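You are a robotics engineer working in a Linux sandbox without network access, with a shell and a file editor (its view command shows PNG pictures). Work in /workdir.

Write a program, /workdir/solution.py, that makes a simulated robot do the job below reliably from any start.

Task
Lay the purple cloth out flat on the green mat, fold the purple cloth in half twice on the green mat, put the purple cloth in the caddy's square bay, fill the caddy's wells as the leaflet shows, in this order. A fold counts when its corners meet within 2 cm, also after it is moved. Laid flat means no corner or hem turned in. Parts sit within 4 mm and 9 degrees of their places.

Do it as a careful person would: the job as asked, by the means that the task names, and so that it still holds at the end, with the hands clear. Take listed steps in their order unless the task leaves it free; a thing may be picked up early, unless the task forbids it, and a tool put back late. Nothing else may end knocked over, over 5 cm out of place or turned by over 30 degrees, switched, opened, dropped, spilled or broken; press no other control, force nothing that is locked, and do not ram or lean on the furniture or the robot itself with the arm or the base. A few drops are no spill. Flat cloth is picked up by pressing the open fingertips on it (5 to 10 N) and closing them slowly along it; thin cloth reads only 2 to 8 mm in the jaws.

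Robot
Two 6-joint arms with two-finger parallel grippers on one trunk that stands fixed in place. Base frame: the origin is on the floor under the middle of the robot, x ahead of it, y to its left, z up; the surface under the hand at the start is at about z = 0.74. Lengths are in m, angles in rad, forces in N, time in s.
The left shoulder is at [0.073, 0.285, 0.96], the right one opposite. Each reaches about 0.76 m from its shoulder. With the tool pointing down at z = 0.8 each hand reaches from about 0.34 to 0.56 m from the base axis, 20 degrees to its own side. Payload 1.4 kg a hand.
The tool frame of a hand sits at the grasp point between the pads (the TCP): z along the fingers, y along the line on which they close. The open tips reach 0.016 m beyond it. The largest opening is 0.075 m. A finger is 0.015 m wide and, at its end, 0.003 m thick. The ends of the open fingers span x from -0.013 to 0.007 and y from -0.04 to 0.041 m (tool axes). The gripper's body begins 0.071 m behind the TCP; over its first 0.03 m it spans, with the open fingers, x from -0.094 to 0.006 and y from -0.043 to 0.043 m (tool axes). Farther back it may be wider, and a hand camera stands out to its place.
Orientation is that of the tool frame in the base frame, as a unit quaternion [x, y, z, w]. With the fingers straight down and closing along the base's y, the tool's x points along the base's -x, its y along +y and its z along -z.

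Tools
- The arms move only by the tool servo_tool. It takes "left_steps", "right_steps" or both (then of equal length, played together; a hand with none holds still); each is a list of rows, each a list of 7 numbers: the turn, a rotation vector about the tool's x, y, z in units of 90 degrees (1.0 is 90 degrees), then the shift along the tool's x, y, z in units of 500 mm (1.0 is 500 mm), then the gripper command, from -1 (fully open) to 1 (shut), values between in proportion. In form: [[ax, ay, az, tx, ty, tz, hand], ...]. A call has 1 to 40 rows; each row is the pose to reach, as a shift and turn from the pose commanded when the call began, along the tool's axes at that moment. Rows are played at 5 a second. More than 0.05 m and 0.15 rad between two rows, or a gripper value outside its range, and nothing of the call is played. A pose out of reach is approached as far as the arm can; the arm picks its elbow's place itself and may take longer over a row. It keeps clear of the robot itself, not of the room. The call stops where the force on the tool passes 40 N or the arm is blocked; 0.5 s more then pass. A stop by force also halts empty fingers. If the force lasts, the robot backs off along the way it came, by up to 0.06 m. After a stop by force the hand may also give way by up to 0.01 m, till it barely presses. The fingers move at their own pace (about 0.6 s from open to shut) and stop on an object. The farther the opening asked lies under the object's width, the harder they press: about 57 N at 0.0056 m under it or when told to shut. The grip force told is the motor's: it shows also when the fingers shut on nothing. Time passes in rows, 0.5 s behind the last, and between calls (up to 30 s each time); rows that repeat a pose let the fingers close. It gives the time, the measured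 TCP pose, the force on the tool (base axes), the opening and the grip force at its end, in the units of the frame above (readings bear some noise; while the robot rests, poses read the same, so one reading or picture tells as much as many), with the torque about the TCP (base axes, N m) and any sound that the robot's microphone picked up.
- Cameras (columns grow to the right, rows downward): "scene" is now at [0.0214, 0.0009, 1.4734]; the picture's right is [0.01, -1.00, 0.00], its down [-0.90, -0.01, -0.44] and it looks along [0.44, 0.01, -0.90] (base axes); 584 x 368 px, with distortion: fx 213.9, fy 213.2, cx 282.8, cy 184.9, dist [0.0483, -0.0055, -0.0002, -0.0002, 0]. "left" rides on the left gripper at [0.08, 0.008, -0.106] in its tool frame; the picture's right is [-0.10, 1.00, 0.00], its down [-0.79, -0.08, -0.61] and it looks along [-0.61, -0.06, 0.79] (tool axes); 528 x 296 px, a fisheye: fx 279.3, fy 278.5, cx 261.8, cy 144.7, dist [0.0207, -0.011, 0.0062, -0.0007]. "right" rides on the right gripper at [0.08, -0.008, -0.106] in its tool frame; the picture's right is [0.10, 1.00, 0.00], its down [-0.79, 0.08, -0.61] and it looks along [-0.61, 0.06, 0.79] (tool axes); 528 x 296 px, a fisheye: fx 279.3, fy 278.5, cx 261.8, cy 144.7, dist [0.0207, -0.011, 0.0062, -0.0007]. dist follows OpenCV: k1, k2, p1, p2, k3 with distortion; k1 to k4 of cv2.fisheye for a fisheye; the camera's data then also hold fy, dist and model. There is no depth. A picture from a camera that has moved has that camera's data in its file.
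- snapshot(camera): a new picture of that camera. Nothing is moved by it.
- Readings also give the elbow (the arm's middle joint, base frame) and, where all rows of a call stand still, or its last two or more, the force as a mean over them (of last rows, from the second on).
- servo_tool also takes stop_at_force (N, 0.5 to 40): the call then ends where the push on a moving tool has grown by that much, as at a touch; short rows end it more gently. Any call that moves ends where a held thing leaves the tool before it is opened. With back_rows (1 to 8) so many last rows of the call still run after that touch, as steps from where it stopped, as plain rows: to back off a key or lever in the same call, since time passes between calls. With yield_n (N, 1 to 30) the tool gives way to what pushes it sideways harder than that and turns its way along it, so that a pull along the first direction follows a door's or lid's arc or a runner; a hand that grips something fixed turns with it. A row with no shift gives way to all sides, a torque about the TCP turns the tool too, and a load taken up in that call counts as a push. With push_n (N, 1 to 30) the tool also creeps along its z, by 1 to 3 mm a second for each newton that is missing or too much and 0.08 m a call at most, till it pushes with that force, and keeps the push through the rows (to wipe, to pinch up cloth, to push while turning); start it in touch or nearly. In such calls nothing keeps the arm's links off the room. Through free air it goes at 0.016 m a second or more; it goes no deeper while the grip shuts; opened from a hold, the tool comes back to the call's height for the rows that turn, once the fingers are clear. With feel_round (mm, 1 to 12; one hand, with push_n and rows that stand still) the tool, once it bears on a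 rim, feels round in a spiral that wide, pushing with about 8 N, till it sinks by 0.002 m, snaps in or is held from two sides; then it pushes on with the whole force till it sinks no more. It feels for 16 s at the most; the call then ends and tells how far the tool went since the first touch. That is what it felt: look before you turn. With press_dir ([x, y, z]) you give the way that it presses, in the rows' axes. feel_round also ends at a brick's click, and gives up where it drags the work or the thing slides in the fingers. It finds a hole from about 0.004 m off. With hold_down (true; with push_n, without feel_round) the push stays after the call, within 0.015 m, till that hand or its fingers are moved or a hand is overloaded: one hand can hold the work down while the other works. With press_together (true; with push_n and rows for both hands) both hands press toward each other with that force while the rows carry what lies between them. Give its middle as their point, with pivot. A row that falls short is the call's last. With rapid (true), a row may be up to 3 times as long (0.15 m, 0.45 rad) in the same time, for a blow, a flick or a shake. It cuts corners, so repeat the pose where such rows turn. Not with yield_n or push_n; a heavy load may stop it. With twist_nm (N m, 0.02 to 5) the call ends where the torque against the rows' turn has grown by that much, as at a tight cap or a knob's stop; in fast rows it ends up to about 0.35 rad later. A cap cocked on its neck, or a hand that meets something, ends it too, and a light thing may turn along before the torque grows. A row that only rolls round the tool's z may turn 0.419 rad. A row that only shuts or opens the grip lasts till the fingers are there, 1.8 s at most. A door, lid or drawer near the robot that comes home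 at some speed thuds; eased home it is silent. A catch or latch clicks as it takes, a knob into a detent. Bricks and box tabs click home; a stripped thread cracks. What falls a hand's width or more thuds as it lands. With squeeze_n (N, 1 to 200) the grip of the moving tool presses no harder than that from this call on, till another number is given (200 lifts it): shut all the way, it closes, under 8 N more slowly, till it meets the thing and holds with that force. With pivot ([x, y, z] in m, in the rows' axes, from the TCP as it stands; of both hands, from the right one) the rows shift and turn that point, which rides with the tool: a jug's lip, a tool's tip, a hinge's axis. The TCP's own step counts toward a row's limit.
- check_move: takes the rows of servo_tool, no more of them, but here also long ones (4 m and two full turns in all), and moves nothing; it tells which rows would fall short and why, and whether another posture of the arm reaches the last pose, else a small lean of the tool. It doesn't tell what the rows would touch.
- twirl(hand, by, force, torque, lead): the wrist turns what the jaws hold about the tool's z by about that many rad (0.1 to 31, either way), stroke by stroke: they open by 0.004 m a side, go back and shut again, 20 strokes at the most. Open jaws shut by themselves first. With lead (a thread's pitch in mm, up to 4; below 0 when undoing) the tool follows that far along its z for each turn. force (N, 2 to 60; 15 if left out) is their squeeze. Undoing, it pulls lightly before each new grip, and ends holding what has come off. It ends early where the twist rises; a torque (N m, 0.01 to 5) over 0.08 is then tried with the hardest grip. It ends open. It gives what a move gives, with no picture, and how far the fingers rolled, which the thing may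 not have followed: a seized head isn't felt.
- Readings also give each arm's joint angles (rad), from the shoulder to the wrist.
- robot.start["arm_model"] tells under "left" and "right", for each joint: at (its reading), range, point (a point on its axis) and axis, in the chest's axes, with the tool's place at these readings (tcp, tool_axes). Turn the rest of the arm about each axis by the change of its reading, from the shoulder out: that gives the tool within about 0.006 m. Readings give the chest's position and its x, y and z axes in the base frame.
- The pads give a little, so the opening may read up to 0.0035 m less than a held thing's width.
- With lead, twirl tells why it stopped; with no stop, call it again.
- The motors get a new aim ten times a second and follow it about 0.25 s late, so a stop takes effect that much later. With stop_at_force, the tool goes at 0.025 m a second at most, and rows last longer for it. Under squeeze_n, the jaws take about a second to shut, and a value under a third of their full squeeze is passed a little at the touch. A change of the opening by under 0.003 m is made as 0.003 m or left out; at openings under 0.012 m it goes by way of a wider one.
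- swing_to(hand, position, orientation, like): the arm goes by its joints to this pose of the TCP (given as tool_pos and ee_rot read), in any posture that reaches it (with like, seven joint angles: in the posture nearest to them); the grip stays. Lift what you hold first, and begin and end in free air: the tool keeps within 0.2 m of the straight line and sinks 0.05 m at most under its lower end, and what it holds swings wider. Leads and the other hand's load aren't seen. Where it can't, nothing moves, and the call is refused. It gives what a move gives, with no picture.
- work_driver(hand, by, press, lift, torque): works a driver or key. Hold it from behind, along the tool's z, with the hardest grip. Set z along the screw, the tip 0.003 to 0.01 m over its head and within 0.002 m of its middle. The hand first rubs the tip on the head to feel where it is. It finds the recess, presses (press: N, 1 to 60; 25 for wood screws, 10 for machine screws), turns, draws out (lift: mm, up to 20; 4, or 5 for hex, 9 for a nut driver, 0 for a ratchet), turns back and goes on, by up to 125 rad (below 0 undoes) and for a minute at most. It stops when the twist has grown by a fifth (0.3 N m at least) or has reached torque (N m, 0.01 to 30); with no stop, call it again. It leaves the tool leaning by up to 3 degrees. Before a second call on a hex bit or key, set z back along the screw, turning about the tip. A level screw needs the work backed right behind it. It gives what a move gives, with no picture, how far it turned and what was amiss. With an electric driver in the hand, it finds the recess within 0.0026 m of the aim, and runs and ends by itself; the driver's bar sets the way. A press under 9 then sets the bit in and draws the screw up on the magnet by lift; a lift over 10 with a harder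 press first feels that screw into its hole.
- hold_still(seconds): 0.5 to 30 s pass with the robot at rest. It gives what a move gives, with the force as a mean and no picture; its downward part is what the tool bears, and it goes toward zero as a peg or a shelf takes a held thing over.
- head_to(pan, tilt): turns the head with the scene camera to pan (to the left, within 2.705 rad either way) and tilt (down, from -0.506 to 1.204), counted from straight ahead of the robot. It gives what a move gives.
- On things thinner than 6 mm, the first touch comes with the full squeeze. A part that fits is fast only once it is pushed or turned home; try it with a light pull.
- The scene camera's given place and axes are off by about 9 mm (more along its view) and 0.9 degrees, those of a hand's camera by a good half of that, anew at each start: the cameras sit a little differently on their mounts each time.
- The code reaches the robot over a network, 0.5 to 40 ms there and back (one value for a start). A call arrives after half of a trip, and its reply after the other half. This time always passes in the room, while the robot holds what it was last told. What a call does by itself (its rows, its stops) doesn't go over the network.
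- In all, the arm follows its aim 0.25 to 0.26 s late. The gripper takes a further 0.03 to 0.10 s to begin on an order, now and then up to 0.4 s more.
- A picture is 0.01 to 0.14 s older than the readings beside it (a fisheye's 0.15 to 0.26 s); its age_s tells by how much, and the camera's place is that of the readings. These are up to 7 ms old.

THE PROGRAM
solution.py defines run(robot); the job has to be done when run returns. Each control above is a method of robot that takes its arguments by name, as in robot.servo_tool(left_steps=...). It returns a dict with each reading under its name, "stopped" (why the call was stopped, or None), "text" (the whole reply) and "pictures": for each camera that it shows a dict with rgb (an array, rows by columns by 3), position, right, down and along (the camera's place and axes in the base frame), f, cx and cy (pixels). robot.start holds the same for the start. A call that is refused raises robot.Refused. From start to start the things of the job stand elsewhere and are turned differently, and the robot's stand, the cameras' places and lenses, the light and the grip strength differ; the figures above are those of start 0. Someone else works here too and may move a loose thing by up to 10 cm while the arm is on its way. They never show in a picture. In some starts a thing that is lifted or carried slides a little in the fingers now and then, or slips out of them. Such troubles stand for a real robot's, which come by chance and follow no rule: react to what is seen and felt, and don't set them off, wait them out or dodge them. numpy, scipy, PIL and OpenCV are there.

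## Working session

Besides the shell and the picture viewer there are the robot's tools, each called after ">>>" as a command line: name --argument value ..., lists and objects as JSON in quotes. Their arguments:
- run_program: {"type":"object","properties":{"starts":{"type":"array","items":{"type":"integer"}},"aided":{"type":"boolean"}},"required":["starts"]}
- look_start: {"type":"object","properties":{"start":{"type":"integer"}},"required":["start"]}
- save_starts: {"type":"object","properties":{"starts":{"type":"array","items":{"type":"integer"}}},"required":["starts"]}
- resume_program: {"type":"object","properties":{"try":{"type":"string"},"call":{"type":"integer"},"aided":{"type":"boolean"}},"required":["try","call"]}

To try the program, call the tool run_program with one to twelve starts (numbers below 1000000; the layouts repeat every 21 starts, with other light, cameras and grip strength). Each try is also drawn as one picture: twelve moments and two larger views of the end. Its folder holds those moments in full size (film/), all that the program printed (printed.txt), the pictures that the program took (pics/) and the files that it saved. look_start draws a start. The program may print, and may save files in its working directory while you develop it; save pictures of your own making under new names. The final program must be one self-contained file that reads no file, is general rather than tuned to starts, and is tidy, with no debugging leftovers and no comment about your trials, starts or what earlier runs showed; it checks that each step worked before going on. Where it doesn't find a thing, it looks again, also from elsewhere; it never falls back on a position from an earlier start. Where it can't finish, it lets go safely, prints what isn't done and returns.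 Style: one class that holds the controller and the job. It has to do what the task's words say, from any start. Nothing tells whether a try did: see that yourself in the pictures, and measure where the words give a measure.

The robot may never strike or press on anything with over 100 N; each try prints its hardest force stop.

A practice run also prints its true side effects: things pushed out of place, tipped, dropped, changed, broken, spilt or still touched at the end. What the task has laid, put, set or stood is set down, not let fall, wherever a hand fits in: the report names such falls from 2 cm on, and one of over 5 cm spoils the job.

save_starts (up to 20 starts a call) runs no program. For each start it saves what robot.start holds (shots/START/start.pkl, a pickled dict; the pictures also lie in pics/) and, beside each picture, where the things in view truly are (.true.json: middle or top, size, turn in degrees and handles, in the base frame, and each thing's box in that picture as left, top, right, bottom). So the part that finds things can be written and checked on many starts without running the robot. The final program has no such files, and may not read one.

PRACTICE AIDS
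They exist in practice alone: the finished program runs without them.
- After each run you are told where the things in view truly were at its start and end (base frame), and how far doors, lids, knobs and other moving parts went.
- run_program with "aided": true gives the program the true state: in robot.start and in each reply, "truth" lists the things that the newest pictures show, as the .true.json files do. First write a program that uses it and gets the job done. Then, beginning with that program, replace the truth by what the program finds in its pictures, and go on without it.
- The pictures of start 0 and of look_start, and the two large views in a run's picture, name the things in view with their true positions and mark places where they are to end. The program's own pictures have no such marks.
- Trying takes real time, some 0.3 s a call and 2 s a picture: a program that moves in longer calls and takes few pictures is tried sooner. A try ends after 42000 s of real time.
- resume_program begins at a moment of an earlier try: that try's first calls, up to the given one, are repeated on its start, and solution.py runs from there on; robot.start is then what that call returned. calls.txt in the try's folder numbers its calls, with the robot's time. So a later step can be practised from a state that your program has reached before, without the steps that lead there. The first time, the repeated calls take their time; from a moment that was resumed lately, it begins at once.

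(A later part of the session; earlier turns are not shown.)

```bash
cd /workdir && cat src/p2_vis.py
```

```text
# ---- Pictures --------------------------------------------------------------------------
def half_level(core, strength):
    """Grows the sure part of a coloured patch out to where the colour has fallen by half."""
    core = cv2.morphologyEx(core.astype(np.float32), cv2.MORPH_OPEN, np.ones((3, 3), np.uint8))
    weight = cv2.GaussianBlur(core, (0, 0), 2.5)
    level = cv2.GaussianBlur(core * strength, (0, 0), 2.5) / (weight + 1e-6)
    return ((weight > 0.03) & (strength > 0.55 * level) | (weight > 0.8)).astype(np.float32)


def make_view(picture):
    """A picture with its lens, its pose and colour measures that do not depend on the light."""
    image = cv2.GaussianBlur(picture["rgb"].astype(np.float32), (0, 0), 0.8)
    logs, value = np.log(image + 6), image.mean(2)
    red, blue = logs[..., 0] - logs[..., 1], logs[..., 2] - logs[..., 1]
    grey = (np.abs(red) < 0.25) & (np.abs(blue) < 0.3)
    white = grey & (value >= np.percentile(value[grey], 92)) if grey.any() else ~grey
    red, blue = red - np.median(red[white]), blue - np.median(blue[white])
    colour = image / np.median(image[white], 0)
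    axes = Rotation.from_matrix(np.c_[picture["right"], picture["down"], picture["along"]]).as_matrix()
    return SimpleNamespace(
        rgb=picture["rgb"], pose=(np.array(picture["position"], float), axes),
        focal=np.array([picture["f"], picture["fy"]]), centre=np.array([picture["cx"], picture["cy"]]),
        lens=np.array(picture["dist"]), fisheye=picture["model"] == "fisheye",
        red=red, blue=blue, value=value / np.median(value[white]), colour=colour,
        green=((red < -0.25) & (blue < -0.02) & (blue > red)).astype(np.float32),
        purple=half_level((red > 0.1) & (blue > 0.28) & (blue > red), colour @ np.float32([-0.5, -0.5, 1])),
        hidden=np.zeros(value.shape, np.float32))


def project(view, points, pose=None):
    eye, axes = pose or view.pose
    seen, k = (np.asarray(points, float) - eye) @ axes, view.lens
    if view.fisheye:
        radius = np.hypot(seen[..., 0], seen[..., 1]) + 1e-12
        angle = np.arctan2(radius, seen[..., 2])
        a2 = np.minimum(angle ** 2, 2.2)
        flat = seen[..., :2] * (angle * (1 + a2 * (k[0] + a2 * (k[1] + a2 * (k[2] + a2 * k[3])))) / radius)[..., None]
    else:
        x, y = np.moveaxis(seen[..., :2] / np.maximum(seen[..., 2:], 1e-3), -1, 0)
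        r2 = np.minimum(x * x + y * y, 5)
        gain = 1 + r2 * (k[0] + r2 * (k[1] + r2 * k[4]))
        flat = np.stack([x * gain + 2 * k[2] * x * y + k[3] * (r2 + 2 * x * x),
                         y * gain + k[2] * (r2 + 2 * y * y) + 2 * k[3] * x * y], -1)
    return flat * view.focal + view.centre


def rays(view, pixels):
    flat = (np.asarray(pixels, float).reshape(-1, 2) - view.centre) / view.focal
    if view.fisheye:
        flat = cv2.fisheye.undistortPoints(flat[:, None], np.eye(3), view.lens)[:, 0]
    else:
        flat = cv2.undistortPoints(flat[:, None], np.eye(3), view.lens)[:, 0]
    return unit(np.c_[flat, np.ones(len(flat))]) @ view.pose[1].T


def on_plane(view, pixels, z):
    ray = rays(view, pixels)
    return view.pose[0] + ray * ((z - view.pose[0][2]) / np.minimum(ray[:, 2], -1e-3))[:, None]


def sample(image, pixels, outside=0):
    shape = pixels.shape[:-1]
    count = pixels.size // 2
    rows = np.resize(np.clip(pixels, -1e4, 1e4).astype(np.float32), (count // 512 + 1, 512, 2))
    values = cv2.remap(image, rows, None, cv2.INTER_LINEAR, borderMode=cv2.BORDER_CONSTANT, borderValue=outside)
    return values.reshape((-1,) + image.shape[2:])[:count].reshape(shape + image.shape[2:])


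def grid(frame, xs, ys, z):
    x, y = np.meshgrid(xs, ys, indexing="ij")
    return place(np.stack([x, y, np.full_like(x, z)], -1), frame)


def image_normals(view, points, directions, pose=None):
    """Pixels and outward normals of an outline that runs anticlockwise in the picture."""
    pixels = project(view, points, pose)
    along = unit(project(view, points + 1e-4 * directions, pose) - pixels)
    return pixels, np.c_[-along[:, 1], along[:, 0]]


def find_edges(view, pixels, normals, reach, kind):
    """Looks along each normal for an edge of this kind: where it is, and whether one is there."""
    steps = np.arange(-reach - 4, reach + 4.01, 0.5)
    line = pixels[:, None] + steps[None, :, None] * normals[:, None]
    value = sample(view.value, line)
    deep, inner, outer, beyond = slice(0, -16), slice(4, -12), slice(12, -4), slice(16, None)
    rise = value[:, 10:-6] - value[:, 6:-10]
    hidden = sample(view.hidden, line, 1) > (0.6 if kind == "part" else 0)
    ok = ~(hidden[:, inner] | hidden[:, outer] | hidden[:, 8:-8])
    cloth_or_mat = sample(view.green + view.purple, line) > 0.5
    if kind == "mat":
        ok &= (sample(view.green, line[:, deep]) > 0.5) & (value[:, beyond] > 1.35 * value[:, deep])
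        ok &= (np.abs(sample(view.red, line[:, beyond])) < 0.15) & ~cloth_or_mat[:, beyond]
    elif kind == "rim":
        ok &= (value[:, inner] < 0.55) & (value[:, beyond] > np.maximum(1.5 * value[:, inner], 0.35))
        ok &= (np.abs(sample(view.blue, line[:, beyond])) < 0.15) & ~cloth_or_mat[:, deep]
    elif kind == "well":
        ok &= (value[:, outer] < 0.55) & (value[:, outer] > 1.25 * value[:, inner])
        ok &= np.abs(sample(view.red, line[:, inner])) < 0.3
    elif kind == "brink":
        rise = -rise
        ok &= (value[:, inner] < 0.6) & (value[:, inner] > 1.3 * value[:, outer])
        ok &= np.abs(sample(view.red, line[:, inner])) < 0.3
    elif kind == "finger":
        ok = (value[:, inner] < 0.35) & (value[:, beyond] > 1.5 * value[:, inner]) & ~cloth_or_mat[:, deep]
    elif kind == "part":
        colour = np.sqrt(sample(view.colour, line))
        rise = np.linalg.norm(colour[:, 10:-6] - colour[:, 6:-10], axis=2)
    score = np.where(ok, rise, 0) * (1 - 0.3 * np.abs(steps[8:-8]) / reach)
    rows, best = np.arange(len(pixels)), np.clip(score.argmax(1), 1, score.shape[1] - 2)
    before, peak, after = rise[rows, best - 1], rise[rows, best], rise[rows, best + 1]
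    found = (score[rows, best] > (0.015 if kind in ("well", "brink", "part") else 0.035)) & (peak >= np.maximum(before, after))
    offset = steps[8:-8][best] + found * 0.25 * (before - after) / np.minimum(before - 2 * peak + after, -1e-6)
    return pixels + offset[:, None] * normals, found


def match_edges(view, edges, reach, pose=None):
    """Model points of which the edge was found, with the pixel found and its normal."""
    matches = [(np.zeros((0, 3)), np.zeros((0, 2)), np.zeros((0, 2)))]
    for kind, points, directions in edges:
        if len(points):
            pixels, normals = image_normals(view, points, directions, pose)
            pixels, found = find_edges(view, pixels, normals, reach, kind)
            matches.append((points[found], pixels[found], normals[found]))
    return [np.concatenate(column) for column in zip(*matches)]


def mat_edges(frame):
    corners = np.array([[1, -1, 0], [1, 1, 0], [-1, 1, 0], [-1, -1, 0]]) * MAT_HALF + MAT_Z * UP
    return [("mat", *outline(place(corners, frame), 0.012, trim=0.008))]


def caddy_edges(frame, eye, seated=()):
    """The caddy's top edges, the rims of its empty wells and the tops of the seated parts, where they show a contrast from `eye`."""
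    eye, (x, y) = local(eye, frame), CADDY_HALF
    block = outline([[-x, -0.04, BLOCK_Z], [-x, -y, BLOCK_Z], [x, -y, BLOCK_Z], [x, -0.04, BLOCK_Z]], 0.01, False, 0.005)
    walls = outline([[x, -0.03, WALL_Z], [x, y, WALL_Z], [-x, y, WALL_Z], [-x, -0.03, WALL_Z]], 0.011, False, 0.005)
    edges = []
    for (points, directions), solid in ((block, True), (walls, False)):
        facing = ((eye - points) * np.cross(directions, UP)).sum(1) / (eye[2] - points[:, 2])
        edges.append(("rim", points[facing < -0.02], directions[facing < -0.02]))
        if solid:
            edges.append(("brink", points[facing > 0.15], directions[facing > 0.15]))
    angles = np.linspace(0, 2 * np.pi, 24, endpoint=False)
    spokes = np.c_[np.cos(angles), np.sin(angles), 0 * angles]
    for well in np.delete(WELLS, [part.well for part in seated], 0):
        points = at_height(well, BLOCK_Z) + well[2] * spokes
        floor = points + (points - eye) * (BLOCK_Z - WELL_Z) / (eye[2] - BLOCK_Z)
        dark = np.linalg.norm(floor[:, :2] - well[:2], axis=1) > well[2] + 0.003
        edges.append(("well", points[dark], np.cross(UP, spokes[dark])))
    for part in seated:
        top = at_height(WELLS[part.well], WELL_Z + part.height)
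        far = spokes[spokes @ unit((top - eye) * [1, 1, 0]) > 0]
        edges.append(("part", top + part_radius(part, 0.99) * far, np.cross(UP, far)))
    return [(kind, place(points, frame), directions @ about_z(frame[2]).T) for kind, points, directions in edges]


def finger_edges(opening):
    edges = []
    for side in (1, -1):
        corners = (FINGER + [0, opening / 2, 0]) * [1, side, 1]
        corners = corners if opening > 0.02 else corners[:4]
        edges.append(("finger", *outline(corners[::side], 0.0025, closed=False)))
    return edges


def hand_mask(view, mount, opening):
    """The pixels that the hand's own fingers and body cover."""
    mask = np.zeros(view.value.shape, np.uint8)
    finger = np.r_[[[0.008, 0.026, -0.075], [0.008, 0.025, -0.06]], FINGER, [[-0.06, 0, -0.055], [-0.06, 0.02, -0.075]]]
    shapes = [(finger + [0, opening / 2, 0]) * [1, side, 1] for side in (1, -1)]
    shapes.append([[0.008, 0.06, -0.061], [0.008, -0.06, -0.061], [0.02, -0.06, -0.11], [0.02, 0.06, -0.11]])
    for shape in shapes:
        cv2.fillPoly(mask, [project(view, outline(shape, 0.004)[0], mount).round().astype(np.int32)], 1)
    return cv2.dilate(mask, np.ones((7, 7), np.uint8)).astype(np.float32)


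def fit_edges(view, pose_for, edges_for, spread, reaches, blur=0.4, start=0.0):
    """Finds the small change whose camera pose lays the model's edges on those of the picture.

    Gives the change, its information matrix and the number of edge points that agree.
    """
    change = np.zeros(len(spread)) + start
    for reach in reaches:
        pose = pose_for(change)
        points, pixels, normals = match_edges(view, edges_for(pose[0]), reach, pose)

        def misfit(trial):
            across = ((project(view, points, pose_for(trial)) - pixels) * normals).sum(1)
            across = across / max(reach / 6, blur)
            return np.r_[np.sign(across) * np.sqrt(np.log1p(across ** 2)), trial / spread]

        fit = least_squares(misfit, change, x_scale=spread, max_nfev=30)
        change = fit.x
    slopes = fit.jac[:len(points)]
    return change, slopes.T @ slopes, int((np.abs(fit.fun[:len(points)]) < 1.4).sum())



def cloth_shape(view, frame, xs, ys, z):
    """The cloth's outline, area and corners within a patch of the table, or None."""
    points, step = grid(frame, xs, ys, z), xs[1] - xs[0]
    pixels = project(view, points)
    hidden = sample(view.hidden, pixels, 1) > 0
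    hidden[[0, -1]] = hidden[:, [0, -1]] = True
    mask = ((sample(view.purple, pixels) > 0.5) & ~hidden).astype(np.uint8)
    contours = cv2.findContours(mask, cv2.RETR_EXTERNAL, cv2.CHAIN_APPROX_NONE)[0]
    contour = max(contours, key=cv2.contourArea, default=None)
    if contour is None or cv2.contourArea(contour) * step ** 2 < 0.0004:
        return None
    mask = cv2.drawContours(np.zeros(mask.shape, np.float32), [contour], -1, 1, -1)
    columns, rows = contour[:, 0].T
    disc = cv2.getStructuringElement(cv2.MORPH_ELLIPSE, (2 * round(0.016 / step) + 1,) * 2).astype(np.float32)
    share = cv2.filter2D(mask, -1, disc / disc.sum())[rows, columns]
    inside = cv2.filter2D(mask[..., None] * points, -1, disc / disc.sum())[rows, columns] / share[:, None]
    free = cv2.distanceTransform((~hidden).astype(np.uint8), cv2.DIST_L2, 3)[rows, columns] * step > 0.008
    edge, corners = points[rows, columns], []
    for i in np.argsort(share):
        near = np.linalg.norm(edge - edge[i], axis=1) < 0.022
        if share[i] > 0.49:
            break
        if free[i] and share[i] <= share[near].min():
            corners.append(Corner(edge[i], unit(at_height(edge[i] - inside[i], 0)), share[i], view.pose[0]))
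        free &= ~near
    return SimpleNamespace(edge=edge, corners=corners, area=mask.sum() * step ** 2,
                           middle=points[mask > 0].mean(0), view=view)


def hem_shadow(view, a, b):
    """How clearly a step in brightness, as at a hem that lies on top, runs over the cloth from a to b."""
    share, across = np.linspace(0.1, 0.9, 30)[:, None], unit(np.cross(UP, b - a))
    offsets = np.arange(-0.012, 0.013, 0.004)
    lines = np.array([a + share * (b - a) + (first + share * (last - first) + 4 * bow * share * (1 - share)) * across
                      for first in offsets for last in offsets for bow in offsets])
    pixels = [project(view, lines + offset * across) for offset in (-0.009, -0.003, 0.003, 0.009)]
    steps = np.diff([np.log(sample(view.value, spot) + 0.02) for spot in pixels], axis=0)
    step = np.clip((steps[1] - (steps[0] + steps[2]) / 2) / 0.12, -1, 1)
    inside = cv2.erode(view.purple, np.ones((3, 3), np.uint8))
    return np.abs((step * sample(inside, pixels[0]) * sample(inside, pixels[3])).mean(1)).max()


def cloth_near(view, point, half=0.08):
    steps = np.arange(-half, half, 0.001)
    shape = cloth_shape(view, (point[0], point[1], 0), steps, steps, point[2])
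    if shape is None:
        raise Trouble("the cloth is not where it was expected")
    return shape


def corner_near(view, point, outward, within=0.035):
    """The cloth's corner that points `outward` close to `point`."""
    costs = [(np.linalg.norm(corner.point - point) + 0.3 * corner.share, corner)
             for corner in cloth_near(view, point).corners
             if corner.outward @ outward > 0.6 and np.linalg.norm(corner.point - point) < within]
    if not costs:
        raise Trouble("a corner of the cloth is not where it was expected")
    return min(costs, key=lambda entry: entry[0])[1]


def corner_at(corner, z):
    """The corner moved along its line of sight to another height."""
    ray = corner.point - corner.eye
    return corner._replace(point=corner.eye + ray * (z - corner.eye[2]) / ray[2])


def cloth_box(shape, yaw):
    """The smallest box round the cloth: its frame, its sides, and the cloth's own corners in it.

    The corners come in the order near right, near left, far left, far right.
    """
    turned = np.radians(cv2.minAreaRect(shape.edge[:, :2].astype(np.float32))[2])
    yaw += wrap(turned - yaw, np.pi / 2)
    edge = local(shape.edge, (0, 0, yaw))
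    frame = np.r_[place((edge.min(0) + edge.max(0)) / 2, (0, 0, yaw))[:2], yaw]
    corners = shape.edge[(edge[:, :2] @ [[-1, -1, 1, 1], [-1, 1, 1, -1]]).argmax(0)]
    return frame, np.ptp(edge[:, :2], axis=0), corners


def caddy_guess(view, mat):
    """The frame at which a slate-blue patch of the caddy's size stands out best from the table."""
    step, best = 0.004, (0.45, None)
    slate = ((view.value < 0.6) & (view.blue - view.red > 0.04) & (view.blue < 0.3) & (view.red > -0.25)).astype(np.float32)
    slate -= view.value > 0.65
    inner = tuple(int(size) | 1 for size in 2 * CADDY_HALF[::-1] / step)
    outer = inner[0] + 10, inner[1] + 10
    for yaw in mat[2] + np.arange(-0.6, 0.61, 0.03):
        points = grid((*place([0, -0.45, 0], mat)[:2], yaw), np.arange(-0.32, 0.32, step), np.arange(-0.45, 0.45, step), BLOCK_Z)
        patch = sample(slate, project(view, points))
        inside, whole = (cv2.boxFilter(patch, -1, size, normalize=False, borderType=cv2.BORDER_CONSTANT) for size in (inner, outer))
        score = inside / np.prod(inner) - (whole - inside) / (np.prod(outer) - np.prod(inner))
        if score.max() > best[0]:
            best = score.max(), np.r_[points.reshape(-1, 3)[score.argmax(), :2], yaw]
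    return best[1]


def part_radius(part, share):
    return part.radius * np.interp(share, *zip(*part.profile))


def edge_field(view, blur):
    """For each pixel, the doubled direction of the edge through it, as long as that edge is clear (0 to 1)."""
    image = np.sqrt(view.colour)
    x, y = (cv2.Sobel(image, cv2.CV_32F, *order, scale=1 / 8) for order in ((1, 0), (0, 1)))
    field = cv2.GaussianBlur(np.dstack([(y * y - x * x).sum(2), -2 * (x * y).sum(2), (x * x + y * y).sum(2)]), (0, 0), blur)
    return field[..., :2] / (field[..., 2:] + 0.012 ** 2)


def part_misfit(view, part, feet, axis=UP, sunk=0.0):
    """For each of these places of its foot, how badly the part's colours and outline fit the picture (0 to 1)."""
    sight, lying = view.pose[0] - feet - part.height / 2 * axis, 1 - axis[2]
    across = unit(np.cross(axis, sight))
    front = np.cross(across, axis)

    def pixels(share, angle, scale=1.0):
        facing = np.where((share == 0) | (share == 1), np.sign(sight @ axis)[:, None], 1)
        spoke = np.cos(angle) * facing * front + np.sin(angle) * across
        return project(view, feet + share * part.height * axis + scale * part_radius(part, share) * spoke)

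    def seen(image, spots, share):
        values = sample(np.dstack([image, 1 - view.hidden]), spots)
        return values[..., :-1], (values[..., -1] > 0.5) & (share[..., 0] * part.height >= sunk)

    looks = np.repeat(part.looks[:-1] if lying > 0.5 else part.looks, 4, 0)[:, None]
    share, angle = looks[..., :1], np.resize([-0.9, -0.3, 0.3, 0.9], (len(looks), 1, 1))
    colours, visible = seen(np.dstack([view.red, view.blue, np.log(view.value + 0.02)]),
                            pixels(share, angle * np.where(share == 1, 2.6, 1), np.where(share == 1, 0.55, 1)), share)
    tint, level = looks[..., 1:3], looks[..., 3]
    shade = colours[..., 2] - np.log(level)
    shade -= np.clip(np.median(shade, 0), -0.7 + 0.4 * lying, 0.1 + 0.5 * lying)
    extreme = (level == level.max()) * 1.0 - (level == level.min())
    misfit = (((colours[..., :2] - tint) ** 2).sum(2) / (0.05 + 0.33 * np.linalg.norm(tint, axis=2)) ** 2
              + (shade / np.where(shade * extreme > 0, 1.5, 0.2)) ** 2)
    inside = np.where(visible, misfit / (misfit + 3), 0.45).mean(0)

    rim = [(share, side * np.pi / 2, 0.002, 0) for share in (0.07, 0.2, 0.35, 0.5, 0.65, 0.77, 0.9) for side in (1, -1)]
    rim += [(end, np.pi * end + angle, 0, 0.01) for end in (0, 1) for angle in (-1.0, -0.5, 0, 0.5, 1.0)]
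    rim += [(share, angle, 0, 0.01) for share in part.band for angle in (-0.7, 0, 0.7)]
    share, angle, up, round_ = np.array(rim).T[..., None, None]
    spots = pixels(share, angle)
    x, y = np.moveaxis(unit(pixels(share + up, angle + round_) - spots), -1, 0)
    field, visible = seen(edge_field(view, 0.0008 * view.focal[0] / np.linalg.norm(sight, axis=1).mean()), spots, share)
    return (inside + np.where(visible, 1 - field[..., 0] * (x * x - y * y) - field[..., 1] * 2 * x * y, 0.8).mean(0)) / 2


def part_guesses(views, part, spots, headings):
    """The part standing, or lying with its top towards one of `headings`, with its middle over each of `spots`.

    Gives the misfits and the feet, each by posture and spot, and the axes of each posture.
    """
    postures = [np.eye(3)] + [lying_axes(angle) for angle in headings]
    feet = [spots] + [spots + part.radius * UP - part.height / 2 * towards(angle) for angle in headings]
    misfits = [np.mean([part_misfit(view, part, row, axes[:, 2]) for view in views], 0) + 0.02 * (1 - axes[2, 2])
               for row, axes in zip(feet, postures)]
    return np.array(misfits), feet, postures


def part_mask(view, part, pose):
    """The pixels that a part covers."""
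    spokes = np.array([towards(angle) for angle in np.arange(0, 6.2, 0.4)])
    rings = [pose[0] + ((radius * part.radius + 0.002) * spokes + share * part.height * UP) @ pose[1].T for share, radius in part.profile]
    mask = np.zeros(view.value.shape, np.float32)
    if (pose[0] - view.pose[0]) @ view.pose[1][:, 2] > 0.03:
        cv2.fillConvexPoly(mask, cv2.convexHull(project(view, np.concatenate(rings)).round().astype(np.int32)), 1)
    return mask


def part_edges(part, eye):
    """The outline of a part that stands at the origin, as seen from `eye`."""
    front, edges = heading(eye), []
    for share, middle in ((0, front), (1, front + np.pi * (eye[2] > part.height))):
        radius = part_radius(part, share)
        spokes = np.array([towards(middle + angle) for angle in np.linspace(-1.1, 1.1, int(radius / 0.0009))])
        edges.append(("part", share * part.height * UP + radius * spokes, np.cross(UP, spokes)))
    shares = np.arange(0.002, part.height, 0.002) / part.height
    shares = shares[(shares < 0.66) | (shares > 0.86)]
    for side in (1, -1):
        spoke = towards(front + side * np.arccos(min(part.radius / np.hypot(*eye[:2]), 1)))
        points = np.outer(part_radius(part, shares), spoke) + np.outer(shares * part.height, UP)
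        edges.append(("part", points, np.tile(UP, (len(points), 1))))
    return edges


def fit_part(view, part, pose, spread, reach=0.005):
    """Moves the part's pose (foot and axes) onto its outline."""
    def camera_for(change):
        foot, axes = compose(pose, nudged((np.zeros(3), np.eye(3)), change))
        return axes.T @ (view.pose[0] - foot), axes.T @ view.pose[1]

    pixels = reach * view.focal[0] / np.linalg.norm(view.pose[0] - pose[0])
    change = fit_edges(view, camera_for, lambda eye: part_edges(part, eye), np.array(spread),
                       np.geomspace(max(pixels, 3), 3, 3).round(), 0.8)[0]
    return compose(pose, nudged((np.zeros(3), np.eye(3)), change))
```

```bash
cd /workdir && cat src/p3_ctl.py src/p3z_world.py
```

```text
class Packer:
    """Controls the two arms and does the job with them."""

    def __init__(self, robot):
        self.robot = robot
        self.reply = robot.start
        self.command = {hand: self.joints(hand) for hand in SIDE}
        self.adrift = set(SIDE)
        self.opening = {hand: FULL_OPENING for hand in SIDE}
        self.errors = {hand: np.zeros(len(ARM_SPREAD)) for hand in SIDE}
        self.mount = {hand: camera_on_tool(hand, np.zeros(6)) for hand in SIDE}
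        self.sightings = {hand: [] for hand in SIDE}
        self.scene_change = np.zeros(6)
        self.pan = self.gaze = None
        self.mat = self.sheet = None
        self.caddy = None
        self.poses, self.held = {}, {}
        self.seated, self.ruled_out = [], []

    # ---- Moving the arms ---------------------------------------------------------------
    def read_pose(self, hand):
        return (np.array(self.reply[hand + "_tool_pos"], float),
                Rotation.from_quat(self.reply[hand + "_ee_rot"]).as_matrix())

    def joints(self, hand):
        return inverse(hand, self.read_pose(hand))[0]

    def pose(self, hand):
        """The true place of the fingertips and the tool's true axes, as far as they are known."""
        point, axes = true_pose(hand, self.joints(hand), self.errors[hand])
        return point + axes @ TIP, axes

    def width(self, hand):
        return self.reply[hand + "_gripper_width"]

    def solve(self, hand, pose):
        """The joint readings at which the fingertips are truly at `pose`, and the reach left over."""
        goal = reading = pose[0] - pose[1] @ TIP, pose[1]
        for _ in range(3):
            q = inverse(hand, reading)[0]
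            read, true = forward(hand, q), true_pose(hand, q, self.errors[hand])
            reading = goal[0] + read[0] - true[0], read[1] @ true[1].T @ goal[1]
        return inverse(hand, reading)

    def reach(self, hand, tip, axes, spare=0.08, give=0.0):
        """The pose with the fingertips at `tip` that the arm can take with the least change of `axes`.

        Where no axes will do, the tips may fall short by up to `give`.
        """
        q = self.solve(hand, (tip, axes))[0]
        read, true = forward(hand, q), true_pose(hand, q, self.errors[hand])
        across, stretch = towards(bearing(hand, tip) - np.pi / 2), unit(np.cross(axes[:, 2], tip - arm_base(hand)))
        for lean, hinge in product(np.arange(0, 1.5, 0.02), (stretch, -across, across, towards(np.pi / 2))):
            trial = turn(lean * hinge) @ axes
            for _ in range(2):
                q, margin = inverse(hand, (tip - trial @ TIP + read[0] - true[0], read[1] @ true[1].T @ trial))
                trial = trial @ about_z(SIDE[hand] * (q[5] - np.clip(q[5], -MOST_ROLL, MOST_ROLL)))
            if margin > spare - 0.05 and self.solve(hand, (tip, trial))[1] > spare:
                return tip, trial
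        if give > 0:
            return self.reach(hand, tip + 0.006 * unit(arm_base(hand) + [0.3, 0, 0] - tip), axes, spare, give - 0.006)
        raise Trouble(f"the {hand} hand cannot reach {np.round(tip, 2).tolist()}")

    def choose(self, hand, options, opening, moved=(), room=(-1, 0.004)):
        """The cheapest of these options (cost, poses, ...) whose poses the arm reaches with room for fingers and hand."""
        for option in sorted(options, key=lambda option: option[0]):
            if all(inverse(hand, (pose[0] - pose[1] @ TIP, pose[1]))[1] > -0.2 and self.solve(hand, pose)[1] > 0.1
                   and np.greater(self.clearance(pose, opening, moved), room).all() for pose in option[1]):
                return option[1:]
        raise Trouble(f"the {hand} hand has no pose with enough room")

    def play(self, commands, openings=None, **options):
        """Plays equally long lists of joint commands. Tells whether they ran to their end."""
        count = len(next(iter(commands.values())))
        table = {hand: np.c_[np.r_[[self.command[hand]], rows],
                             np.r_[self.opening[hand],
                                   np.broadcast_to((openings or {}).get(hand, self.opening[hand]), count)]]
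                 for hand, rows in commands.items()}
        strides = np.zeros(count)
        for hand, rows in table.items():
            poses = [forward(hand, row)[:2] for row in rows]
            strides = np.maximum(strides, [stride(a, b, 0.047, 0.142) for a, b in zip(poses, poses[1:])])
        times = np.concatenate([np.linspace(i, i + 1, int(size) + 2)[1:] for i, size in enumerate(strides)])
        for chunk in np.array_split(times, (len(times) + 39) // 40):
            steps = {}
            for hand, rows in table.items():
                point, axes, _ = forward(hand, self.command[hand])
                rows = np.array([np.interp(chunk, np.arange(count + 1), column) for column in rows.T]).T
                steps[hand + "_steps"] = [
                    np.r_[turn_of(axes.T @ pose[1]) / (np.pi / 2), axes.T @ (pose[0] - point) / 0.5,
                          np.clip(1 - 2 * row[6] / FULL_OPENING, -1, 1)].tolist()
                    for row, pose in ((row, forward(hand, row)) for row in rows)]
                self.command[hand], self.opening[hand] = rows[-1, :6], rows[-1, 6]
            self.reply = self.robot.servo_tool(**steps, **options)
            cut_short = self.reply["stopped"] or any("out of reach" in key for key in self.reply)
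            if cut_short or "push_n" in options:
                self.command.update({hand: self.joints(hand) for hand in commands})
                self.adrift |= set(commands)
            if cut_short:
                return False
        return True

    def drive(self, paths, openings=None, rest=0, **options):
        """Takes the joints along their paths, leading each by as much as its friction holds it back."""
        commands = {}
        for hand, path in paths.items():
            last = self.joints(hand)
            lead, commands[hand] = self.command[hand] - last, []
            limits = np.clip(lead, -1.7 * JOINT_LAG, -JOINT_LAG), np.clip(lead, JOINT_LAG, 1.7 * JOINT_LAG)
            for q in list(path) + [path[-1]] * rest:
                lead, last = np.clip(lead + 3 * (q - last), *limits), q
                commands[hand].append(q + lead)
        return self.play(commands, openings, **options)

    def follow(self, routes, step=0.03, openings=None, rest=0, adapt=False, **options):
        """Moves the fingertips in straight lines, the hands passing their n-th poses together.

        With `adapt` the hands lean and roll away from the given axes where their reach calls for it.
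        """
        paths, last = {hand: [] for hand in routes}, {hand: self.pose(hand) for hand in routes}
        for stage in zip(*routes.values()):
            goals = dict(zip(routes, stage))
            count = 1 + int(max(stride(last[hand], goals[hand], step, min(0.12, 6 * step)) for hand in goals))
            for hand, goal in goals.items():
                poses = [between(last[hand], goal, (i + 1) / count) for i in range(count)]
                paths[hand] += [self.solve(hand, self.reach(hand, *pose, give=0.03) if adapt else pose)[0]
                                for pose in poses]
            last = goals
        return self.drive(paths, openings, rest, **options)

    def swing(self, goals, openings=None, rest=0):
        """Moves the hands through free air, each joint turning evenly."""
        ends = {hand: (self.joints(hand), self.solve(hand, goal)[0]) for hand, goal in goals.items()}
        count = 1
        for hand in goals:
            poses = [forward(hand, q)[:2] for q in np.linspace(*ends[hand], 9)]
            count = max(count, 1 + int(8 * max(stride(a, b, 0.045, 0.135) for a, b in zip(poses, poses[1:]))))
        return self.drive({hand: np.linspace(*ends[hand], count + 1)[1:] for hand in goals}, openings, rest)

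    def settle(self, goals, tolerance=0.0015, tries=3):
        """Works off what the joints' friction leaves between the fingertips and their goal points."""
        for _ in range(tries):
            commands = {}
            for hand, goal in goals.items():
                miss, (point, axes), q = goal - self.pose(hand)[0], self.read_pose(hand), self.joints(hand)
                if np.linalg.norm(miss) > tolerance:
                    change = inverse(hand, (point + miss, axes))[0] - q
                    slack = np.maximum(JOINT_LAG - np.sign(change) * (self.command[hand] - q), 0)
                    commands[hand] = [self.command[hand] + change + 0.8 * slack * np.clip(change / 0.002, -1, 1)]
            if not commands or not self.play(commands):
                return

    def press(self, hands, force=7.0):
        """Lowers fingertips that are about to touch till they bear on what lies under them."""
        heights = {hand: np.inf for hand in hands}
        for _ in range(8):
            commands = {}
            for hand, before in heights.items():
                heights[hand], push = self.pose(hand)[0][2], self.reply[hand + "_force"][2]
                if push < force or (push < 2 * force and before - heights[hand] > 0.0012):
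                    point, axes, _ = forward(hand, self.command[hand])
                    depth = np.clip(0.0015 * (force - push), 0.003, 0.008)
                    commands[hand] = [inverse(hand, (point - depth * UP, axes))[0]]
            if not commands or not self.play(commands):
                return

    def grip(self, openings, rows=1, **options):
        widths = {hand: np.linspace(self.opening[hand], end, rows + 1)[1:] for hand, end in openings.items()}
        return self.play({hand: [self.command[hand]] * rows for hand in openings}, widths, **options)

    def rise(self, *hands, z=0.9):
        """Lifts the hands clear, and there pins down any command that a stop has left unknown."""
        poses = {hand: self.pose(hand) for hand in hands}
        routes = {hand: [(at_height(tip, z), axes)] for hand, (tip, axes) in poses.items() if tip[2] < z - 0.01}
        if routes:
            self.follow(routes, 0.03, adapt=True)
        for hand in sorted(self.adrift & set(hands)):
            q = self.joints(hand)
            with suppress(self.robot.Refused):
                self.reply = self.robot.swing_to(
                    hand=hand, position=list(self.reply[hand + "_tool_pos"]),
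                    orientation=list(self.reply[hand + "_ee_rot"]), like=list(self.reply[hand + "_joint angles"]))
                self.command[hand] = q
                self.adrift.remove(hand)

    def park(self, *hands):
        """Takes the hands out of the scene camera's sight."""
        hands = hands or tuple(SIDE)
        self.rise(*hands)
        self.swing({hand: (arm_base(hand) + [0.02, 0.23 * SIDE[hand], 0.015], tool_axes(1.48 * SIDE[hand], 0.1))
                    for hand in hands}, {hand: FULL_OPENING for hand in hands})

    # ---- Looking -----------------------------------------------------------------------
    def snapshot(self, camera):
        view = make_view(self.robot.snapshot(camera=camera)["pictures"][camera])
        if camera in SIDE:
            read_axes = view.pose[1] @ camera_on_tool(camera, np.zeros(6))[1].T
            view.joints, view.opening = inverse(camera, (self.read_pose(camera)[0], read_axes))[0], self.width(camera)
        return view

    def landmarks(self, eye, things):
        edges = mat_edges(self.mat) if "mat" in things else []
        if "caddy" in things and np.linalg.norm(eye[:2] - self.caddy[:2]) < 0.42:
            edges += caddy_edges(self.caddy, eye, self.seated)
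        return edges

    def turn_head(self, pan):
        if pan != self.pan:
            self.robot.head_to(pan=float(pan), tilt=1.0)
            self.reply, self.pan = self.robot.hold_still(seconds=0.5), pan

    def scene(self, aside=0.0):
        """A picture from the head, registered on the mat."""
        self.turn_head(self.gaze + aside)
        view = self.snapshot("scene")
        given = view.pose

        def pose_for(change):
            return compose(given, nudged((np.zeros(3), np.eye(3)), self.scene_change + change))

        change, _, count = fit_edges(view, pose_for, lambda eye: mat_edges(self.mat),
                                     np.array([0.002] * 3 + [0.004] * 3), (4, 2.5))
        view.pose = pose_for(change if count > 30 else np.zeros(6))
        return view

    def look(self, hand, things=("mat", "caddy")):
        """A picture from a resting hand, registered on the edges of these things."""
        self.reply = self.robot.hold_still(seconds=0.5)
        view = self.snapshot(hand)
        self.register(hand, view, things)
        return view

    def register(self, hand, view, things, coarse=False):
        """Finds the hand's true pose from its picture, and learns the arm's errors from it."""
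        mount = self.mount[hand]
        tool, fingers = true_pose(hand, view.joints, self.errors[hand]), hand_mask(view, mount, view.opening)
        view.pose = compose(tool, mount)
        view.hidden = np.max([fingers] + [part_mask(view, part, compose(tool, (foot + TIP, axes))) for part, (foot, axes) in self.held.items()]
                             + [part_mask(view, part, pose) / 2 for part, pose in self.poses.items() if part not in self.held], 0)
        spread, reaches = np.array([0.0025] * 3 + [0.007] * 3), (7, 4, 2.5)
        if coarse:
            spread, reaches = np.array([0.015] * 3 + [0.05] * 3), (45, 30, 18, 10, 6, 3, 2.5)
        starts = [np.zeros(6)] + [np.r_[0.006 * towards(angle), 0, 0, 0] for angle in range(6) if "mat" not in things]
        change, weight, view.support = max((
            fit_edges(view, lambda change: compose(nudged(tool, change), mount), lambda eye: self.landmarks(eye, things),
                      spread, reaches, start=start) for start in starts), key=lambda fit: fit[2] - np.linalg.norm(fit[0] / spread))
        view.tool, view.hidden = nudged(tool, change), fingers
        view.pose = compose(view.tool, mount)
        if view.support >= 25:
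            certainty = np.linalg.inv(4 * np.linalg.inv(weight + np.diag(spread ** -2.0) / 50)
                                      + np.diag([0.0008] * 3 + [0.002] * 3) ** 2)
            self.sightings[hand].append((view.joints, view.tool, np.linalg.cholesky(certainty).T))
            self.fit_arm(hand)

    def fit_arm(self, hand):
        errors = self.errors[hand]
        for _ in range(3):
            slopes, misses = [np.diag(1 / ARM_SPREAD)], [-errors / ARM_SPREAD]
            for q, seen, weight in self.sightings[hand][-40:]:
                pose, slope = true_pose(hand, q, errors, slopes=True)
                miss = weight @ np.r_[seen[0] - pose[0], turn_of(seen[1] @ pose[1].T)]
                trust = 1 / np.sqrt(1 + miss @ miss / 12)
                slopes.append(trust * weight @ slope)
                misses.append(trust * miss)
            errors = errors + np.linalg.lstsq(np.concatenate(slopes), np.concatenate(misses), rcond=None)[0]
        self.errors[hand] = errors

    def viewpoint(self, hand, target, away=0.3, roll=0.0, lowest=0.865, slant=0.0):
        """A reachable pose from which the hand's camera sees `target` just clear of the fingertips."""
        facing, (eye, lens) = bearing(hand, target), self.mount[hand]
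        sight, options = unit(lens @ [0, -0.27, 1]), []
        for swivel, lean in product((0, 0.5, -0.5, 1, -1), np.arange(-0.7, 0.75, 0.05)):
            axes = tool_axes(facing, lean, roll + swivel)
            cost = abs(np.arccos(-(axes @ sight)[2]) - slant) + abs(swivel)
            options += [(cost + 3 * extra, (target - axes @ (eye + (away + extra) * sight - TIP), axes))
                        for extra in np.arange(0, 0.2, 0.02)]
        for _, pose in sorted(options, key=lambda option: option[0]):
            if pose[0][2] >= lowest and distance(hand, pose[0]) > 0.15 and inverse(hand, (pose[0] - pose[1] @ TIP, pose[1]))[1] > 0.25:
                return pose
        raise Trouble(f"the {hand} hand cannot look at {np.round(target, 2).tolist()}")

    def find_mat(self):
        """Turns the head till the mat is found, then centres it between mat and caddy."""
        for pan in (0.0, 0.6, -0.6):
            self.turn_head(pan)
            view = self.snapshot("scene")
            steps = np.arange(-1.0, 1.0, 0.004)
            points = grid((0, 0, 0), steps[steps > 0.05], steps, MAT_Z)
            green = cv2.morphologyEx((sample(view.green, project(view, points)) > 0.5).astype(np.uint8),
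                                     cv2.MORPH_OPEN, np.ones((5, 5), np.uint8))
            count, labels, stats, _ = cv2.connectedComponentsWithStats(green)
            if count < 2 or stats[1:, 4].max() * 0.004 ** 2 < 0.08:
                continue
            patch = points[labels == 1 + stats[1:, 4].argmax()]
            yaw = wrap(np.radians(cv2.minAreaRect(patch[:, :2].astype(np.float32))[2]), np.pi / 2)
            square = local(patch, (0, 0, yaw))
            middle = place([square[:, 0].max() - MAT_HALF, square[:, 1].min() + MAT_HALF, 0], (0, 0, yaw))
            self.mat = np.r_[middle[:2], yaw]
            self.gaze = heading(place([0, -0.2, TABLE_Z], self.mat))
            self.turn_head(self.gaze)
            view = self.snapshot("scene")
            given, frame = view.pose, self.mat

            def pose_for(change):
                eye, axes = compose(given, nudged((np.zeros(3), np.eye(3)), change))
                moved = frame + change[6:]
                return place(local(eye, moved), frame), about_z(-change[8]) @ axes

            change, _, count = fit_edges(view, pose_for, lambda eye: mat_edges(frame),
                                         np.array([0.007] * 3 + [0.01] * 3 + [0.05, 0.05, 0.1]), (12, 7, 4, 2.5))
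            if count > 60:
                self.mat, self.scene_change = frame + change[6:], change[:6]
                return
        raise Trouble("the green mat is not to be seen")

    def calibrate(self, hand):
        """Learns how the camera sits on the hand and how the arm errs, from views of the mat."""
        corner = place([-0.08, -0.1 if hand == "left" else -0.22, MAT_Z], self.mat)
        shots = [(corner, 0.36, 0.0, 0.6), (corner, 0.36, 1.0, 0.6), (corner, 0.36, -1.0, 0.6),
                 (place([0.18, -0.2, MAT_Z], self.mat), 0.3, 0.0, 0.8),
                 (place([0.16, 0.16 if hand == "left" else -0.2, MAT_Z], self.mat), 0.3, 0.5 * SIDE[hand], 0.5),
                 (place([-0.15, -0.2, MAT_Z], self.mat), 0.3, -0.4, 0.3)]
        views = []
        for target, away, roll, slant in shots:
            with suppress(Trouble):
                pose = self.viewpoint(hand, target, away, roll, 0.885, slant)
                self.swing({hand: pose}, {hand: 0.0 if len(views) % 2 else FULL_OPENING}, rest=2)
                views.append(self.snapshot(hand))
        shift, spread = np.zeros(6), np.array([0.004] * 3 + [0.006] * 3)
        for reach in (22, 12, 6, 3, 2):
            matches = [(view, *match_edges(view, finger_edges(view.opening), reach, camera_on_tool(hand, shift)))
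                       for view in views]

            def misfit(trial):
                mount = camera_on_tool(hand, trial)
                return np.concatenate([((project(view, points, mount) - pixels) * normals).sum(1) * 4 / reach
                                       for view, points, pixels, normals in matches] + [trial / spread])

            shift = least_squares(misfit, shift, loss="soft_l1", x_scale=spread).x
        self.mount[hand] = camera_on_tool(hand, shift)
        for coarse in (True, True, False):
            self.sightings[hand] = []
            for view in views:
                self.register(hand, view, ("mat",), coarse)
        if len(self.sightings[hand]) < 3:
            raise Trouble(f"the {hand} hand's camera does not find the mat")

    # ---- The things on the table -------------------------------------------------------
    def fit_caddy(self, view, spread, reaches):
        """Moves the caddy's frame onto its edges in a picture. Gives the number of edge points that agree."""
        frame, given = self.caddy, view.pose

        def pose_for(change):
            return place(local(given[0], frame + change), frame), about_z(-change[2]) @ given[1]

        change, _, count = fit_edges(view, pose_for, lambda eye: caddy_edges(frame, eye, self.seated),
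                                     np.array([spread, spread, 6 * spread]), reaches)
        if count >= 20:
            self.caddy = frame + change
            self.poses.update({part: (self.well(part), np.eye(3)) for part in self.seated})
        return count

    def measure_caddy(self):
        """Refines the caddy's frame in a hand picture that also shows the mat."""
        self.rise("right")
        self.swing({"right": self.viewpoint("right", place([0, CADDY_HALF[1], WALL_Z], self.caddy), 0.38, 0, 0.885, 0.4)})
        view = self.look("right", ("mat",))
        self.fit_caddy(view, 0.005, (9, 5, 2.5))
        self.register("right", view, ("mat", "caddy"))
        self.fit_caddy(view, 0.005, (2.5,))

    def well(self, part):
        return place(at_height(WELLS[part.well], WELL_Z), self.caddy)

    def survey_table(self):
        """Finds the caddy and the loose parts from the head."""
        self.park()
        for aside in (0.0, -0.5, 0.4):
            view = self.scene(aside)
            guess = caddy_guess(view, self.mat)
            if guess is not None:
                if self.caddy is None or (np.abs(guess - self.caddy) > [0.018, 0.018, 0.1]).any():
                    self.caddy = guess
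                    self.fit_caddy(view, 0.005, (3, 2.5, 2.5))
                    self.measure_caddy()
                self.find_parts([view])
                return view
        raise Trouble("the caddy is not to be seen")

    def open_table(self, step):
        """The spots on the table, round the mat and the caddy, at which a loose part may be."""
        spots = grid(self.mat, np.arange(-0.274, 0.2, step), np.arange(-0.74, 0.22, step), TABLE_Z).reshape(-1, 3)
        inside = local(spots, self.caddy)
        return spots[(inside[:, 0] < -CADDY_HALF[0]) | (np.abs(inside[:, 1]) > CADDY_HALF[1] + 0.15 * (inside[:, 0] > 0.12))]

    def find_parts(self, views):
        """Gives each loose part the pose in which it fits the picture best, the clearest part first."""
        spots, guesses = self.open_table(0.004), {}
        for part in set(PARTS) - set(self.seated):
            misses = [spot for missed, spot in self.ruled_out if missed is part]
            guesses[part] = misfits, _, _ = part_guesses(views, part, spots, np.arange(0, 6.2, 0.35) if misses else ())
            if part in self.poses:
                misfits += np.interp(np.linalg.norm(spots - spot_under(part, self.poses[part]), axis=1),
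                                     [0.005, 0.02, 0.12, 0.3], [0, 0.02, 0.03, 0.07])
            for spot in misses[1:]:
                misfits += 0.06 * (np.linalg.norm(spots - spot, axis=1) < 0.016)
        while guesses:
            part = min(guesses, key=lambda part: guesses[part][0].min())
            misfits, feet, postures = guesses.pop(part)
            posture, spot = np.unravel_index(misfits.argmin(), misfits.shape)
            self.poses[part] = feet[posture][spot], postures[posture]
            for other, (misfits, feet, postures) in guesses.items():
                for row, foot, axes in zip(misfits, feet, postures):
                    core = foot + np.array([0.15, 0.5, 0.85])[:, None, None] * other.height * axes[:, 2]
                    row[gap_to_part(core, part, self.poses[part]).min(0) < other.radius - 0.006] = 1

    def clearance(self, pose, opening, moved=()):
        """How far the fingers, and how far the rest of the hand, stay from the things on the table.

        `moved` gives the pose of a part that is between the fingers.
        """
        gaps, moved = [], dict(moved)
        for points, fingers in zip(hand_points(round(opening, 3)), (True, False)):
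            points = pose[0] + points @ pose[1].T
            inside = local(points, self.caddy)
            top = [CADDY_HALF[0], BAY_MIDDLE[1] - BAY_HALF, BLOCK_Z] if fingers else [*CADDY_HALF, WALL_Z]
            gap = [gap_to_box(inside, [*-CADDY_HALF, 0], top), points[:, 2] - TABLE_Z + fingers,
                   gap_to_box(inside - np.outer(inside[:, 2] - TABLE_Z, [0.35, 0, 0]), *LEAFLET_ROOM)]
            gap += [gap_to_part(points, part, pose) for part, pose in {**self.poses, **moved}.items() if not (fingers and part in moved)]
            gaps.append(np.min(gap))
        return gaps
```

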